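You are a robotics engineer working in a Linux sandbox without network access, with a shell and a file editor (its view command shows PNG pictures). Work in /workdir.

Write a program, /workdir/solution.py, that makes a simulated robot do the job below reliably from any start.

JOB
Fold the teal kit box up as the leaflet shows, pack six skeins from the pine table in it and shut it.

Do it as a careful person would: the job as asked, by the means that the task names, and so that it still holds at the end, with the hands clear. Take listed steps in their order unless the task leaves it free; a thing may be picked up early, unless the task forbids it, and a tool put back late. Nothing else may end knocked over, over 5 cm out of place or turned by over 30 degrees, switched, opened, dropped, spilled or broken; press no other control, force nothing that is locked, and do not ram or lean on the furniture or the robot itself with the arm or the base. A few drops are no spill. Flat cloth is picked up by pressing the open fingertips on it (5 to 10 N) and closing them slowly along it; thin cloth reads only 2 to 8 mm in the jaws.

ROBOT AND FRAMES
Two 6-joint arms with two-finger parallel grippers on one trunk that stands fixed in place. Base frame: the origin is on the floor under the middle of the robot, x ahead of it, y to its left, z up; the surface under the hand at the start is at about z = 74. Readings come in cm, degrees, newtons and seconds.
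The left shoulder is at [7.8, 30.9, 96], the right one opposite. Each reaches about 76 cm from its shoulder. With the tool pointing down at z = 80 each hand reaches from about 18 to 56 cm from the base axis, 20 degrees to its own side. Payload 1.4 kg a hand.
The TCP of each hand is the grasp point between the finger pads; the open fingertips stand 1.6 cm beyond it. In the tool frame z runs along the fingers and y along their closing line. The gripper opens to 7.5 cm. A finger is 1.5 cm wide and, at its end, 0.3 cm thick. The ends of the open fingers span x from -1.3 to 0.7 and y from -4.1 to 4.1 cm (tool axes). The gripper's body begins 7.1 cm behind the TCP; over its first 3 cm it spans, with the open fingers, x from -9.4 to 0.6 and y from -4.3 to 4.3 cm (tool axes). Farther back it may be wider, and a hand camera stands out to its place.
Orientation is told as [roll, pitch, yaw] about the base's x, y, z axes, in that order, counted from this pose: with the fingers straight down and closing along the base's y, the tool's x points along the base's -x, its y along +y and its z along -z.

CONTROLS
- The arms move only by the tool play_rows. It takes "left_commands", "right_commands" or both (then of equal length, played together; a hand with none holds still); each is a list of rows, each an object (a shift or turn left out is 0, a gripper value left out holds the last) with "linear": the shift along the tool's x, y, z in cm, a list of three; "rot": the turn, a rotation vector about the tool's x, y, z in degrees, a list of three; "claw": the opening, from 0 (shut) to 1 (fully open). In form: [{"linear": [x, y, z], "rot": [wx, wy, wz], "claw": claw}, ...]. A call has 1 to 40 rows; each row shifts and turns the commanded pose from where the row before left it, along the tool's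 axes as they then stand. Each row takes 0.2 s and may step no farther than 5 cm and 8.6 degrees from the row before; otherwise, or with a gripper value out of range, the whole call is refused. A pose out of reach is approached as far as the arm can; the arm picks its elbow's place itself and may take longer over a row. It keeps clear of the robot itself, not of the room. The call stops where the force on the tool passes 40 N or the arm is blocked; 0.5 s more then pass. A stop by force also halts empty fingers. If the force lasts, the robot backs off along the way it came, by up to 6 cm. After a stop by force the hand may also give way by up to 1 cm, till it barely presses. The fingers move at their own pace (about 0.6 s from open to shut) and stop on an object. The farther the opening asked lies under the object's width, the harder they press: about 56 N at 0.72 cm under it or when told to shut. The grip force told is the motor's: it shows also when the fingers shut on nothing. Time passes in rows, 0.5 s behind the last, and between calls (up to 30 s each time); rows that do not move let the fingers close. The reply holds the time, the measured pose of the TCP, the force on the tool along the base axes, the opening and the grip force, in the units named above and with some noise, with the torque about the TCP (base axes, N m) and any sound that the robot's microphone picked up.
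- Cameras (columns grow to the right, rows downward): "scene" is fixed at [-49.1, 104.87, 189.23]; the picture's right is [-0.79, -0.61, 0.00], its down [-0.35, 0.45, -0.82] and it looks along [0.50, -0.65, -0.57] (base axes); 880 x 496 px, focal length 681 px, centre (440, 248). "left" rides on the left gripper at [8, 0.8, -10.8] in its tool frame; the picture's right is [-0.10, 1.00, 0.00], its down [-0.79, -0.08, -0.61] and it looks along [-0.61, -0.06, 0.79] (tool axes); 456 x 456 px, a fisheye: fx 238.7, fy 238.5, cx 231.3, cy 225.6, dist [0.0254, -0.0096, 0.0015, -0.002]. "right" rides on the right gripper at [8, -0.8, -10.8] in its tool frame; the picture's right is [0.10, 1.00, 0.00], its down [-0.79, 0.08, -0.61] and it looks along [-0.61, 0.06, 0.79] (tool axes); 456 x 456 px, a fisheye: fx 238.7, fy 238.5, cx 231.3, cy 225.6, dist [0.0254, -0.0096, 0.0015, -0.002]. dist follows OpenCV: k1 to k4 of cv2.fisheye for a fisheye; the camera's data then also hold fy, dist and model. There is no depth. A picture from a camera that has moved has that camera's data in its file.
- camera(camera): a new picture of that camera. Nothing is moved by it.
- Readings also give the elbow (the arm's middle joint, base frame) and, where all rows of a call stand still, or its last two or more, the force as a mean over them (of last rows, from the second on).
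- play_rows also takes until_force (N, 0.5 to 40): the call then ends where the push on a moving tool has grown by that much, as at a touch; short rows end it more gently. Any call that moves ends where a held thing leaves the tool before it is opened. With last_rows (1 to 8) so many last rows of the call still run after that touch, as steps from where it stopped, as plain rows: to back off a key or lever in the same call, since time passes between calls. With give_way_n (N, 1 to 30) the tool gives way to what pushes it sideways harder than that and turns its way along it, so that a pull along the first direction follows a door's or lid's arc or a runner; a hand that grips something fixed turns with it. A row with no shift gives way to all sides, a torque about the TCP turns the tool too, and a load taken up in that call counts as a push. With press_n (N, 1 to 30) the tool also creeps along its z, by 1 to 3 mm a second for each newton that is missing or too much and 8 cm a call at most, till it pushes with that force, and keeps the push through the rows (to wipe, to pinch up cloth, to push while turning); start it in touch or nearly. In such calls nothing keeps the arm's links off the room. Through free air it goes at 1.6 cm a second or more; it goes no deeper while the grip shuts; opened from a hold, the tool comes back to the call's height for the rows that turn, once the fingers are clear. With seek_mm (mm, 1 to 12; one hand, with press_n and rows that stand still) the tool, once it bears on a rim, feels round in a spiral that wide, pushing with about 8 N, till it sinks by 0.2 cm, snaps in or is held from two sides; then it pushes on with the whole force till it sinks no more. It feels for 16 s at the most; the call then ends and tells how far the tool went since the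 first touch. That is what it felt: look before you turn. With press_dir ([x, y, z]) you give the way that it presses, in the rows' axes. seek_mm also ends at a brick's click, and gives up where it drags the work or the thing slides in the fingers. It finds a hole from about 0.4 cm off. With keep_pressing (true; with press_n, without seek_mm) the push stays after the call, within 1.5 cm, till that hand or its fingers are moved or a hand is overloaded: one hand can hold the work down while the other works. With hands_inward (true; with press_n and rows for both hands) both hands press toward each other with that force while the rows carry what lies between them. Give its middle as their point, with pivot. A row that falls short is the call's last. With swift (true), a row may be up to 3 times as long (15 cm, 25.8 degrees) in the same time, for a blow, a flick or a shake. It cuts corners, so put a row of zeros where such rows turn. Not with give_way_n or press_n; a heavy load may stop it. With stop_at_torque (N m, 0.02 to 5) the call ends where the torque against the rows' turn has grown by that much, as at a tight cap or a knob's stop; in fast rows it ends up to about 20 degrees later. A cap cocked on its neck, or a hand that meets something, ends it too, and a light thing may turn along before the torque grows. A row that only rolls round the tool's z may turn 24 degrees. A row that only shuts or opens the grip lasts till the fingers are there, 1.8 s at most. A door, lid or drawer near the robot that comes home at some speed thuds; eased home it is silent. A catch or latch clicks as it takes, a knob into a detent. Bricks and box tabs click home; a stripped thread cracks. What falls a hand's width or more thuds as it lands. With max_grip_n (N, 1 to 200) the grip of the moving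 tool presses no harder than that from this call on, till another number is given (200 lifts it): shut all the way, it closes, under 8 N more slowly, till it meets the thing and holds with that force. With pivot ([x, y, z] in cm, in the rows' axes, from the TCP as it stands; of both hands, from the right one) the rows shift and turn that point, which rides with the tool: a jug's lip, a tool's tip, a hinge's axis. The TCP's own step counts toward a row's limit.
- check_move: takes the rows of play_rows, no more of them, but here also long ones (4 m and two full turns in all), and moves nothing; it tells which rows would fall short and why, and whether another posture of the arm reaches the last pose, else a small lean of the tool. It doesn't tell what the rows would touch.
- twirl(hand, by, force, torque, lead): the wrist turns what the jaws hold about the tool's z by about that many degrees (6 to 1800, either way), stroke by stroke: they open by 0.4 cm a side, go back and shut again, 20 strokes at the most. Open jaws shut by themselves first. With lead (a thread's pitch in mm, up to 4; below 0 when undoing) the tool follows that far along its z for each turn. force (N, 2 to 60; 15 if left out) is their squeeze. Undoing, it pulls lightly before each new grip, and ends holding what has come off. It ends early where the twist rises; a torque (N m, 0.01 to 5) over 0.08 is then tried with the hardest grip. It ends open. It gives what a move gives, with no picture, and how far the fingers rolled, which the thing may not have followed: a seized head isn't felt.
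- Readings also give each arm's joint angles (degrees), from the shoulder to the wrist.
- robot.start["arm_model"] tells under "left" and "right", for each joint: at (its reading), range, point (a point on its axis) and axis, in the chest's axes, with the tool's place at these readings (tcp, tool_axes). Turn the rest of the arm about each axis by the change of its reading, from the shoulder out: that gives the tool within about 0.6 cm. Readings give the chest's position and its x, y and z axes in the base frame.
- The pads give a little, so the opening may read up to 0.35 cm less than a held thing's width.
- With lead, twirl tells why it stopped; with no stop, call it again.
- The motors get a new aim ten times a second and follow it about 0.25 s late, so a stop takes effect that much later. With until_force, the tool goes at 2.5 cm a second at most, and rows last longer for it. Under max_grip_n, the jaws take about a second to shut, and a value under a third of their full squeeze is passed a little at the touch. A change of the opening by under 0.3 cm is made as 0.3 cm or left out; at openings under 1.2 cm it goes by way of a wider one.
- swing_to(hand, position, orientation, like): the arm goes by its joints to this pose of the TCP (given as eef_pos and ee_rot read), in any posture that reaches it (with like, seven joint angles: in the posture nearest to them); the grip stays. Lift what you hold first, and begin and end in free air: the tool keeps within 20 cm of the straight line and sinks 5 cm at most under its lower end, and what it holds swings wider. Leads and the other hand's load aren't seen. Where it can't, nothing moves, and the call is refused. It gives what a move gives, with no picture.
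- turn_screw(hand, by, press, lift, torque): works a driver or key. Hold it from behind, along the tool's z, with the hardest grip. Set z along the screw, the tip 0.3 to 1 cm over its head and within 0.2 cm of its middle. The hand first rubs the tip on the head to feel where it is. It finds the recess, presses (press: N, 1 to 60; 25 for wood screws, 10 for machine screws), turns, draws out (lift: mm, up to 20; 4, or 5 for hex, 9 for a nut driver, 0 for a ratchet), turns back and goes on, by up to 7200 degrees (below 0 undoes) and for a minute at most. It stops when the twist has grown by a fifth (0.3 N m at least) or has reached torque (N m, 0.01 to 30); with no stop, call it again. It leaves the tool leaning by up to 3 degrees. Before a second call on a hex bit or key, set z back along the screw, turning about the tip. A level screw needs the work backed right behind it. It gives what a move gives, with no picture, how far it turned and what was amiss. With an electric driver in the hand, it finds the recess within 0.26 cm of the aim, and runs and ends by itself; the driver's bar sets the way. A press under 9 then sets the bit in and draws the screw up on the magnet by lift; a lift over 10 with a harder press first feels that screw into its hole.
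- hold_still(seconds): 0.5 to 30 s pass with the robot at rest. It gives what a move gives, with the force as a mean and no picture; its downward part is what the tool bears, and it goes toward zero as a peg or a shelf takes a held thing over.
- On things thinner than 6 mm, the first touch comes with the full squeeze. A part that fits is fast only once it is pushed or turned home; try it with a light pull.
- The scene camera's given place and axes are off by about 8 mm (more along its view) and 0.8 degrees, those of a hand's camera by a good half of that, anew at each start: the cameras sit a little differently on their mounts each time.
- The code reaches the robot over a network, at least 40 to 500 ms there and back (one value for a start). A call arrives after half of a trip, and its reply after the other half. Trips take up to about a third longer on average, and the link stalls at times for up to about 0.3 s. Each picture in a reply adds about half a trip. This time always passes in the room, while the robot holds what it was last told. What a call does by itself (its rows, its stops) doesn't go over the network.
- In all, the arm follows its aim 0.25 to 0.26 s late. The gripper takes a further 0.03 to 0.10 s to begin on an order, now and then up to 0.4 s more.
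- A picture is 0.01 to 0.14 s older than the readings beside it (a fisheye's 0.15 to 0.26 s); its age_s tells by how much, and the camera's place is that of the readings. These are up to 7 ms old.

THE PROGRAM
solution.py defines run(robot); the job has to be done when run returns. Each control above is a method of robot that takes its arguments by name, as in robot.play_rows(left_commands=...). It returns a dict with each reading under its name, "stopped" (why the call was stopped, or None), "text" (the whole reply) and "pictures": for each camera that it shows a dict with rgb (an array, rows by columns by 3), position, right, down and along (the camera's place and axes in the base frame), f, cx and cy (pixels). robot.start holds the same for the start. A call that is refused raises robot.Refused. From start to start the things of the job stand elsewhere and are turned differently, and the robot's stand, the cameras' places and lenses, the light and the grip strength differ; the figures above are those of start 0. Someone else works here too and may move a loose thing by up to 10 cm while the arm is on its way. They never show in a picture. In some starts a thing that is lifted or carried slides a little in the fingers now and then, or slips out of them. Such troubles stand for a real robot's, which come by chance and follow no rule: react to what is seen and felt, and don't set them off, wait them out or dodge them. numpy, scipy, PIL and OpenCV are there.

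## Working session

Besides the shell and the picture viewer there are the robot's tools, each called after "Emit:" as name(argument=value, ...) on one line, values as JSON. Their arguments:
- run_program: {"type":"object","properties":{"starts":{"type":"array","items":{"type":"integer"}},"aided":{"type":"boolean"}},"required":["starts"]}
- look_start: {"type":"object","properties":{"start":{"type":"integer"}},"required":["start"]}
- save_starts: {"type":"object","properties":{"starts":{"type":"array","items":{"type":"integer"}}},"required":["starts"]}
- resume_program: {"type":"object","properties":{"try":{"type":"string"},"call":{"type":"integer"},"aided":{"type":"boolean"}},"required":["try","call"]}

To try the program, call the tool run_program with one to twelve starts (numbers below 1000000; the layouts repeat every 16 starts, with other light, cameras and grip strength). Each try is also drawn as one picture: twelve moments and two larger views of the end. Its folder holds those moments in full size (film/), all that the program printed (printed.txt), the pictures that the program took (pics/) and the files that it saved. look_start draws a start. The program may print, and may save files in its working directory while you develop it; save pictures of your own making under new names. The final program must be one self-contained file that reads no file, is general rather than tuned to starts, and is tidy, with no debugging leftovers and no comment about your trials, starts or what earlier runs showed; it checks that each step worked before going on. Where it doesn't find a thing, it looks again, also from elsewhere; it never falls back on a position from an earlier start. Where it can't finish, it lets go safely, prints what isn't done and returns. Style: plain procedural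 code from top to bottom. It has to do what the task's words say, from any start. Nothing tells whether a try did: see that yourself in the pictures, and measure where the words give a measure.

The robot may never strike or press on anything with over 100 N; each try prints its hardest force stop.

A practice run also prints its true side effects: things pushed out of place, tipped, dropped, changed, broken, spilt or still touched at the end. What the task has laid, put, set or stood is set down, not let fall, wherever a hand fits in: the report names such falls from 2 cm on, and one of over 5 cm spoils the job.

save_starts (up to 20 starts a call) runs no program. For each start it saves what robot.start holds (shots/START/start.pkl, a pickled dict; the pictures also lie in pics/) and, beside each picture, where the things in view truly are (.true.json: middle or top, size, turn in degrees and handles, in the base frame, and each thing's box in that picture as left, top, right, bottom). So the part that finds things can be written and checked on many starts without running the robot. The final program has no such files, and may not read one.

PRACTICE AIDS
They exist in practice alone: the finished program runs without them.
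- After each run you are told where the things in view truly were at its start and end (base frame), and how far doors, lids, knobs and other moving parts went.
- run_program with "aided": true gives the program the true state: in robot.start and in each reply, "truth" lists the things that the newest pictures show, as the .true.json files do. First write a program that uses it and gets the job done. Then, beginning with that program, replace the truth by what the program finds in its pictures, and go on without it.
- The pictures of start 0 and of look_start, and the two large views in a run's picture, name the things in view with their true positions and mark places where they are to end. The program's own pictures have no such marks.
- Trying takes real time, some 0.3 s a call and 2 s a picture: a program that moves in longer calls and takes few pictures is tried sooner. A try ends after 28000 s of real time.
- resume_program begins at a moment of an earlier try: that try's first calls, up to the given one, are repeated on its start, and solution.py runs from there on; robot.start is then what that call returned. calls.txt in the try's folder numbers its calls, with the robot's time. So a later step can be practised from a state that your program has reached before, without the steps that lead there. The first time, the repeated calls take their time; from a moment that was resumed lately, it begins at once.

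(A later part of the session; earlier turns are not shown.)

```bash
cd /workdir; cat src/dev.py; ls runs/103_start4000/pics
```

```text
# ================================================================== DEV ONLY
import pickle, sys, glob, traceback
DEV = SimpleNamespace(calls=0, shots=[], ang={}, box=None, skeins=[], quiet=0, seen={}, n=0, track=[])
NAMES = {'front wall': 'front', 'wall top': 'rim', 'inner wall': 'inner', 'back wall': 'back', 'lid': 'lid', 'lid flap': 'flap'}
for _s in HAND:
    NAMES.update({HAND[_s] + ' side': ('side', _s), HAND[_s] + ' front ear': ('front ear', _s), HAND[_s] + ' back ear': ('back ear', _s), HAND[_s] + ' lid wing': ('wing', _s)})
def short(n): return n if isinstance(n, str) else {'side': 's', 'front ear': 'fe', 'back ear': 'be', 'wing': 'w'}[n[0]] + 'RL'[n[1] > 0]
def fmt(v, d=1): return ','.join(f'{x:.{d}f}' for x in np.ravel(v))
def log(*a):
    with open('log.txt', 'a') as f: print(*a, file=f)
def truth(r):
    DEV.seen = {}
    for t in r.get('truth', []):
        if t['name'] == 'teal kit box': DEV.box = t['centre'] + [t['yaw'] + 90, t['tilt']]
        elif t['name'][13:] in NAMES: DEV.seen[NAMES[t['name'][13:]]] = t['now']
    sk = [t['centre'] + [t['tilt']] for t in r.get('truth', []) if t['name'] == 'skein']
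    DEV.skeins = sk
    for t in r.get('truth', []):
        for n, d in (('lid', 11.1), ('lid flap', 19.4)):
            if t['name'] == 'teal kit box ' + n and 'back' not in DEV.seen and DEV.box and DEV.box[4] < 3:
                p = apply(inv(on_table(DEV.box[0], DEV.box[1], DEV.box[3])), t['centre'])
                c = apply(panel_frames({**DEV.ang, **DEV.seen, 'back': 0})[INDEX[NAMES[n]]], [6.9 + d, 0, .125])
                DEV.seen['back'] = np.degrees(np.angle(complex(p[0] - 6.9, p[2] - .125) / complex(c[0] - 6.9, c[2] - .125)))
    DEV.changed = {n: a for n, a in DEV.seen.items() if abs(a - DEV.ang.get(n, 0)) > .7}
    DEV.ang.update(DEV.changed)
def felt(s):
    h = S.hand[s]; q = joints_for(s, read_pose(S.reply, s)); give = joints_for(s, h.sent) - q - SAG
    T, pts, axs = chain(s, q); J = np.cross(axs, apply(T @ TIP, Y * h.goal.side) - pts) / 100
    return S.box[:3, :3].T @ np.linalg.lstsq(np.degrees(J / STIFF[:, None]) / DRAG[:, None], give / DRAG - np.clip(h.way, -1, 1) * .7, rcond=None)[0] * [1, s, 1]
def where():
    st = [f for f in traceback.extract_stack()[:-1] if f.name not in ('call', 'play', 'move', 'go', 'w_call', 'w_play', 'picture', 'w_picture', '<lambda>', 'w_look', 'where', '<listcomp>', '<dictcomp>')]
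    return '<'.join(f'{f.name}:{f.lineno}' if i < 1 or st[-1].name in ('travel', 'rise', 'wait', 'grip', 'settle') else f.name for i, f in enumerate(st[::-1][:2]))
def state(hands):
    out = []
    for s in hands:
        h = S.hand[s]; e = S.box[:3, :3].T @ (true_pose(s) @ TIP - h.goal.pose)[:3, 3] * [1, s, 1]
        out.append(f'{"RL"[s > 0]} {fmt(fingertip(s), 2)} e{fmt(e)} F{fmt(felt(s), 0)} o{opening(s):.1f}')
    return ' '.join(out)
def tstate():
    b = DEV.box and fmt(DEV.box)
    out = ('' if b == getattr(DEV, 'lastbox', 0) else f'box {b} ') + ' '.join(f'{short(n)}={a:.0f}' for n, a in DEV.changed.items())
    DEV.lastbox = b
    return out
_call = call
def w_call(control, **a):
    r = _call(control, **a); DEV.calls += 1; truth(r)
    extra = [l for l in r['text'].split('\n') if l and not l.startswith(('time', 'left_', 'right_', 'chest', 'left joints', 'right joints', 'stops so'))]
    if control == 'swing_to': pass
    elif control != 'camera':
        hands = [s for s in HAND if HAND[s] + '_commands' in a] or [s for s in HAND if S.hand[s].goal.pose[2, 3] < 89] or HAND
        log(DEV.calls, where(), state(hands), '|', tstate())
        for s in hands: h = S.hand[s]; DEV.track.append(dict(s=s, at=where(), want=h.joints.copy(), got=true_joints(s), read=joints_for(s, read_pose(r, s)), sent=joints_for(s, h.sent), way=h.way.copy(), push=h.goal.push, stop=r['stopped']))
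    elif DEV.changed: log(DEV.calls, 'camera |', tstate())
    if extra: log('   TEXT', extra)
    return r
call = w_call
def photo(s):
    r = S.robot.camera(camera=HAND[s]); DEV.calls += 1; truth(r); DEV.pic = r['pictures'][HAND[s]]
    if DEV.changed: log(DEV.calls, 'camera |', tstate())
    return DEV.pic
_picture = picture
def w_picture(s):
    view, camera = _picture(s)
    DEV.shots.append(dict(s=s, call=DEV.calls, at=where(), pic=DEV.pic, camera=camera, box=S.box, angles=dict(S.angles), tbox=DEV.box, ang={**DEV.ang, **DEV.seen}, skeins=DEV.skeins))
    return view, camera
picture = w_picture
_look = look
def w_look(s, free=(), *a):
    ok = _look(s, free, *a); DEV.shots[-1].update(after=S.box, angles_after=dict(S.angles), free=free)
    log(f'   LOOK#{len(DEV.shots) - 1}', 'RL'[s > 0], where(), ok, fmt([*S.box[:2, 3], heading_of(S.box)]), 'true', DEV.box and fmt(DEV.box),
        *[f'{short(n)}={S.angles.get(n, 0):.1f}({DEV.seen.get(n, DEV.ang.get(n, 0)):.1f}{"" if n in DEV.seen else "?"})' for n in free], f'fit {DEV.fit.matched}/{DEV.fit.share:.2f}/{DEV.fit.astray:.2f}/{DEV.fit.spread[:2].max():.2f}')
    return ok
look = w_look
_fit_card = fit_card
def fit_card(*a, **k):
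    DEV.fit = _fit_card(*a, **k); return DEV.fit
_back_off = back_off
def back_off():
    log('   BACKOFF', repr(sys.exc_info()[1])); _back_off()
_find_skeins = find_skeins
def find_skeins(n):
    f = _find_skeins(n); log('   SKEINS', *[fmt(p[:2]) for p in f]); return f
_packed = packed_skeins
def packed_skeins(s):
    f = _packed(s); log('   INSIDE', *[fmt(p) for p in f], 'true', *[fmt(np.r_[apply(inv(on_table(DEV.box[0], DEV.box[1], DEV.box[3])), p[:3]) - Z * 1.35, p[3]]) for p in DEV.skeins if DEV.box and in_box(apply(inv(S.box), p[:3]))]); return f
_best = best_grasp
def best_grasp(s, place, others):
    g = _best(s, place, others); log('   GRASP', fmt(place), fmt(g)); return g
_fit_hands = fit_hands
def fit_hands(sights, touches):
    before = [fmt((frame(p=S.hand[s].shift) @ chain(s, q + S.hand[s].offset)[0] @ TIP)[2, 3] - TABLE, 2) for s in HAND for q in touches[s]]
    w = _fit_hands(sights, touches); log('   CAL', [len(v) for v in sights.values()], before, f'{w:.2f}', fmt([*S.box[:2, 3], heading_of(S.box)]), *[fmt(np.r_[h.offset, h.shift]) for h in S.hand.values()]); return w
_joints_at = joints_at
def joints_at(s, pose):
    q = _joints_at(s, pose); D = inv(frame(p=S.hand[s].shift) @ chain(s, q)[0] @ TIP) @ pose
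    if sys._getframe(1).f_code.co_name == 'command_for' and (np.linalg.norm(D[:3, 3]) > .2 or np.linalg.norm(rotvec(D[:3, :3])) > 3) and DEV.n != DEV.calls:
        DEV.n = DEV.calls; log('   LIMIT', 'RL'[s > 0], fmt(q - S.hand[s].offset, 0), fmt([np.linalg.norm(D[:3, 3]), np.linalg.norm(rotvec(D[:3, :3]))]))
    return q
_corner_angles = corner_angles
def corner_angles(s):
    a = _corner_angles(s); f = sys._getframe(1).f_locals; log(f'   EST {a[0]:.1f} {a[1]:.0f} plan {f.get("flap")} {f.get("onward", 0):.1f}'); return a
def plain(v):
    return v
def mark(tag):
    log('MARK', tag, 'call', DEV.calls, 'time', S.reply['time'], '|', ' '.join(f'{short(n)}={a:.0f}' for n, a in DEV.ang.items() if abs(a) > .7))
    pickle.dump((tag, {k: v for k, v in vars(S).items() if k != 'robot'} | {'reply': {k: v for k, v in S.reply.items() if k != 'pictures'}},
                 {k: v for k, v in vars(DEV).items() if k not in ('shots', 'fit', 'pic', 'track')}), open(f'state_{tag}.pkl', 'wb'))
def run(robot):
    steps = [f for f, _ in STEPS]; names = [f.__name__ for f in steps]; first = 0
    if robot.start['time'] > 0:
        r = robot.start
        for f in sorted(glob.glob('/workdir/runs/*/state_*.pkl'))[::-1]:
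            try: d = pickle.load(open(f, 'rb'))
            except Exception: continue
            if isinstance(d, tuple) and abs(d[1]['reply']['time'] - r['time']) < 1.5 and all(np.allclose(d[1]['reply'][h + '_eef_pos'], r[h + '_eef_pos'], atol=.05) for h in HAND.values()):
                vars(S).update(d[1]); vars(DEV).update(d[2]); S.robot = robot; log('resumed', f); first = names.index(d[0].replace('failed_', '')) + ('failed' not in d[0])
                if 'failed' in d[0]:
                    S.angles.update(DEV.ang); S.box = on_table(DEV.box[0], DEV.box[1], DEV.box[3])
                    for s in HAND: rise(s, 22); home(s)
                break
        else: return log('NO STATE')
    else:
        begin(robot); truth(robot.start)
    try:
        for f in steps[first:first + 1 if UNTIL == 'one' else names.index(UNTIL) + 1 if UNTIL else None]:
            f(); mark(f.__name__)
        log('FINISHED')
    except (GiveUp, Mishap, robot.Refused) as e:
        log('GAVE UP', repr(e)); print('GAVE UP', repr(e)); mark('failed_' + f.__name__)
    finally:
        pickle.dump(DEV.shots, open('shots.pkl', 'wb')); pickle.dump(DEV.track, open('track.pkl', 'wb'))
000_left.json
000_left.png
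000_right.json
000_right.png
000_scene.json
000_scene.png
007_left.json
007_left.png
008_left.json
008_left.png
011_left.json
011_left.png
013_left.json
013_left.png
015_left.json
015_left.png
018_left.json
018_left.png
020_left.json
020_left.png
023_left.json
023_left.png
028_right.json
028_right.png
029_right.json
029_right.png
031_right.json
031_right.png
034_right.json
034_right.png
036_right.json
036_right.png
039_right.json
039_right.png
041_right.json
041_right.png
044_right.json
044_right.png
062_left.json
062_left.png
067_right.json
067_right.png
072_left.json
072_left.png
084_left.json
084_left.png
089_right.json
089_right.png
094_left.json
094_left.png
110_left.json
110_left.png
125_left.json
125_left.png
140_left.json
140_left.png
145_right.json
145_right.png
149_left.json
149_left.png
164_left.json
164_left.png
179_left.json
179_left.png
183_right.json
183_right.png
188_left.json
188_left.png
203_left.json
203_left.png
218_left.json
218_left.png
222_right.json
222_right.png
226_left.json
226_left.png
244_left.json
244_left.png
258_left.json
258_left.png
262_right.json
262_right.png
266_left.json
266_left.png
280_left.json
280_left.png
294_left.json
294_left.png
299_right.json
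299_right.png
```

```bash
cd /workdir; cat src/z_run.py; cat src/g_walls.py; cat src/j_pack.py
```

```text
# ------------------------------------------------------------------ the job

def begin(robot):
    S.robot, S.reply, S.clicks = robot, robot.start, 0
    S.arm = {s: arm_model(robot.start, s) for s in HAND}
    S.straight = {s: chain(s, np.array([0, 0, 90, 0, 90, 0])) for s in HAND}
    S.hand = {s: SimpleNamespace(offset=np.zeros(6), shift=np.zeros(3), mount=np.eye(4), gain=np.ones(3), way=np.zeros(6),
                                 goal=SimpleNamespace(gap=OPEN)) for s in HAND}
    S.lens = {s: inv(read_pose(robot.start, s)) @ make_view(robot.start['pictures'][HAND[s]]).pose for s in HAND}
    S.box, S.angles = MIDDLE, {}
    for s in HAND:
        start_afresh(s)


def get_ready():
    for s in HAND:
        home(s)
    calibrate()
    S.place = working_place()
    make_room(S.place)


def fold_sides():
    s = first_side()
    fold_side(s)
    shift_box(s, S.place)
    fold_side(-s)


def fold_front_ears():
    for s in HAND:
        fold_ear(s, 'front ear', bend_front_ear)


STEPS = [(get_ready, 'making room'), (fold_sides, 'the sides'), (fold_front_ears, 'the front ears'),
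         (start_front, 'the front wall'), (lock_front, 'the inner wall'), (fold_back_ears, 'the back ears'),
         (start_back, 'the back wall'), (fold_left_wing, 'the left wing'), (fold_right_wing, 'the right wing'), (fold_flap, 'the flap'),
         (pack, 'packing'), (shut, 'shutting the lid')]


def run(robot):
    begin(robot)
    for k, (step, _) in enumerate(STEPS):
        try:
            step()
        except (GiveUp, Mishap, robot.Refused, ValueError) as reason:
            print(f'Stopped: {reason}. Not done: ' + ', '.join(name for _, name in STEPS[k:]) + '.')
            back_off()
            return


# ------------------------------------------------------------------ sides and ears

def hold_floor(s, x, y, force, turn=(-90, 30, 90)):
    """Hold the box down with shut fingertips on its floor; gives the waypoint of that."""
    def at(z, down=0.):
        return waypoint(s, stance(*turn), [x, y, z], push=-down * Z)

    travel(s, at(11))
    confirm_place(s)
    go(s, at(4), at(1.2))
    go(s, at(-.1, 2), speed=2.5)
    go(s, at(-.1, force))
    return S.hand[s].goal


def bend_side(s):
    """Lift a side wall by its edge, get a finger under it and bend it over till it will spring back upright."""
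    def tip(y, z, lean=40, push=(0, 0)):
        return waypoint(s, stance(-90, lean, 90), [0, y, z], OPEN, 1, (0, *push))

    def on_wall(angle, radius, inward, onward):
        return tip(9.65 + radius * cosd(angle), radius * sind(angle) - .3, 40,
                   (-inward * cosd(angle) - onward * sind(angle), onward * cosd(angle) - inward * sind(angle)))

    def lift(*steps):
        """The pad rubs the wall's edge up, while the other hand keeps the blank from sliding."""
        move({s: [tip(9.35 + 4.7 * cosd(angle), 4.7 * sind(angle) - .42, 8, (-inward, up)) for angle, inward, up in steps],
              -s: [SimpleNamespace(**{**vars(hold), 'push': hold.push + .55 * inward * s * S.box[:3, 1]}) for _, inward, _ in steps]}, speed=4)

    def pry():
        """A try that slips off still leaves the edge a little raised, which gives the next one more hold."""
        for _ in range(4):
            go(s, tip(15.5, 1.5, 8))
            go(s, tip(15.2, -.3, 8, (0, -1)), speed=4)
            lift((0, 2, -1), (0, 10, -1))
            lift((2, 10, 1), (5, 10, 2.5), (10, 10, 3), (15, 10, 3.5), (22, 10, 3), (30, 9, 2.5), (38, 8, 2), (45, 7, 2))
            if fingertip(s)[1] > 9.3:
                wait(2)
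                return lift((30, 3, 1), (20, 0, 0))
            lift((60, 0, 4))
            go(s, tip(15.5, 4.5, 8))
        raise Mishap('the side wall slips off the finger')

    now = S.angles.get(('side', s), 0)
    hold = hold_floor(-s, 0, 4, 22)
    if now < 15:
        travel(s, tip(15.5, 9, 8))
        confirm_place(s)
        pry()
        go(s, tip(15.5, 1.2, 20))
    elif now < 30:
        travel(s, tip(15.5, 9))
    if now < 30:
        go(s, tip(15.5, .6))
        go(s, tip(13.6, .6), on_wall(20, 3.9, 1, 3), on_wall(35, 3.8, 1, 4), on_wall(50, 3.7, 1, 4), speed=6)
        now = 65
    else:
        travel(s, tip(12.5 + 4.7 * cosd(now), 10))
        go(s, tip(12 + 4.7 * cosd(now), 3.7 * sind(now) - .3))
    go(s, *[on_wall(angle, 3.7, 0, 4) for angle in np.linspace(now, 132, 6)], on_wall(140, 3.7, 0, 8), speed=8)
    force = 8
    while fingertip(s)[2] > 1.35 and force < 20:
        force += np.clip(5 * (fingertip(s)[2] - 1.3), .8, 3)
        go(s, on_wall(153, 3.7, 0, force), speed=5)
    wait(7)
    go(s, *[on_wall(angle, 3.7, 0, 0) for angle in (140, 120, 70)], tip(13, 9, 20), speed=10)
    let_go(-s)


def fold_side(s):
    rests = {('side', s): 94, ('front ear', s): -42, ('back ear', s): -42}
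    work(f'the {HAND[s]} side is not up', lambda: bend_side(s), lambda: folded(s, rests, 84), 4)


def at_ear(s, end, angle, gap=0., height=2.5, radius=3.2, finger=0, off=0.):
    """The waypoint with the jaws across an ear, the front one if `end` is -1 and the back one if it is 1."""
    along = np.array([end * cosd(angle), -sind(angle), 0])
    point = [end * 6.55, 9.75, height] + radius * along + off * np.array([end * sind(angle), cosd(angle), 0])
    return waypoint(s, stance(spin=angle - 180 if end < 0 else -angle), point, gap, finger)


def twist_ear(s, end, first):
    """Pinch an ear, turn it in beyond its place and ease it back."""
    go(s, at_ear(s, end, first, .6), speed=5)
    grip(s)
    go(s, *[at_ear(s, end, angle) for angle in np.linspace(first, 151, 11)], speed=8)
    wait(6)
    go(s, *[at_ear(s, end, angle) for angle in np.linspace(151, 89, 5)], speed=8)
    rise(s, 9, 3)


def bend_front_ear(s):
    """The wrist can't turn all the way with the ear, so one finger first sweeps it part of the way."""
    def outside(angle, gap, height=2.5, off=1.7):
        point = [-6.55 - 4 * cosd(angle) - off * sind(angle), 9.75 - 4 * sind(angle) + off * cosd(angle), height]
        return waypoint(s, stance(spin=-140), point, gap, -1)

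    now = S.angles.get(('front ear', s), 0)
    hold_floor(-s, 4.5, 4, 15)
    if now < 30:
        travel(s, outside(now, OPEN, 9))
        go(s, outside(now, OPEN))
        go(s, outside(now / 2, 5, off=.3), outside(20, 3, off=.2), speed=5)
    else:
        now = max(now, 40)
        travel(s, at_ear(s, -1, now, 4, 9))
        go(s, at_ear(s, -1, now, 4))
    twist_ear(s, -1, max(now, 40))
    let_go(-s)


def fold_ear(s, name, bend):
    work(f'the {HAND[s]} {name} is not folded in', lambda: bend(s), lambda: folded(s, {(name, s): 89}, 85.5))
    S.angles.update({(name, s): 89, ('side', s): 89.5})


# ------------------------------------------------------------------ packing

SLOTS = np.array([(x, y, CARD) for x in (2.8, -2.3) for y in (5.7, -5.7, 0)])


def free_spot(slot, others):
    """The best spot near a slot for a skein and the fingers beside it, and how far it is clear of the other skeins."""
    spots = np.array([slot + (x, y, 0) for x in np.linspace(-.8, .8, 9) for y in np.linspace(-1, 1, 11) if abs(slot[1] + y) < 5.8])
    clear = np.full(len(spots), .3)
    for p in others:
        for side, least in ((0, 2 * SKEIN_RADIUS), (2.6, 2.6), (-2.6, 2.6)):
            clear = np.minimum(clear, np.linalg.norm((spots + side * Y - p)[:, :2], axis=1) - least)
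    best = np.argmax(clear - .2 * np.linalg.norm(spots - slot, axis=1))
    return spots[best], clear[best]


def next_move(inside):
    """Which skein in the box has to be laid anew, or None if one is to be fetched, and the spot where it goes; None if all lie well."""
    slots = linear_sum_assignment(np.linalg.norm(np.reshape(inside, (-1, 1, 3)) - SLOTS, axis=2) ** 2)[1]
    if any(p[2] > 1.2 for p in inside):
        k = np.argmax([p[2] for p in inside])
    elif len(inside) >= 6:
        return None
    else:
        spot, clear = free_spot(SLOTS[min(set(range(6)) - set(slots))], inside)
        if clear > -.15:
            return None, spot
        k = np.argmax([np.linalg.norm(p - SLOTS[slot]) * (np.linalg.norm(p - spot) < 6) for p, slot in zip(inside, slots)])
    return k, free_spot(SLOTS[slots[k]], inside[:k] + inside[k + 1:])[0]


def lay_in(s, spot, lean):
    """Carry the held skein over the side wall and set it down on the box's floor, leaning as nearly as may be as it was taken."""
    def at(x, y, height):
        return waypoint(s, stance(0, lean), [x + .35, y, CARD + 1.3 + height])

    x, y, taken = spot[0], s * spot[1], S.hand[s].goal
    lean = np.clip(lean, 12 if x > 0 else 0, min(22, 2.5 * (S.box[0, 3] + x - 27)))
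    if fingertip(s)[1] > 15.5:
        go(s, at(x, 15.5, 5.3), carrying=True)
    else:
        rise(s, 6.9)
    way_back = at(x, y, 5.3), S.hand[s].goal, taken
    go(s, at(x, y, 5.3), carrying=True)
    go(s, at(x, y, 3), speed=8, carrying=True)
    settle(s)
    go(s, at(x, y, -.1), speed=5, carrying=True)
    if fingertip(s)[2] > 3:
        go(s, *way_back, carrying=True)
        raise Mishap('something keeps the skein off the floor')
    release_skein(s, opening(s) + 1)


def crowding(place):
    """By how much a skein on the table is too near the box's place for a hand to come down on it beside the open lid."""
    return max(0, 18.5 - abs(place[1] - S.place[1, 3]))


def fetch_skein(missing, spot):
    """Pick up the handiest skein for a spot; gives the hand and its lean. One that is near the box comes last, and the box gives way."""
    S.skeins = find_skeins(missing)
    if not S.skeins:
        raise GiveUp(f'only {6 - missing} skeins were found')
    place = max(S.skeins, key=lambda p: p[0] + 40 * ((p[1] - S.box[1, 3]) * spot[1] > 0) - 100 * (crowding(p) > 1.5))
    s = 1 if place[1] > S.box[1, 3] else -1
    pull_box(frame(p=-s * crowding(place) * Y) @ S.place)
    return s, take_skein(s, place)


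def pack():
    S.place, s = place_at(34.5), 1
    for _ in range(16):
        try:
            pull_box(S.place)
            inside = packed_skeins(s)
            plan = next_move(inside)
            if plan is None:
                return
            k, spot = plan
            if k is None:
                s, lean = fetch_skein(6 - len(inside), spot)
            else:
                s = 1 if inside[k][1] > 0 else -1
                lean = grasp_skein(s, apply(S.box, inside[k]), apply(S.box, np.delete(inside, k, 0)))
            lay_in(s, spot, lean)
            rise(s, 14)
        except Mishap:
            back_off()
    raise GiveUp('six skeins could not be laid in the box')
```

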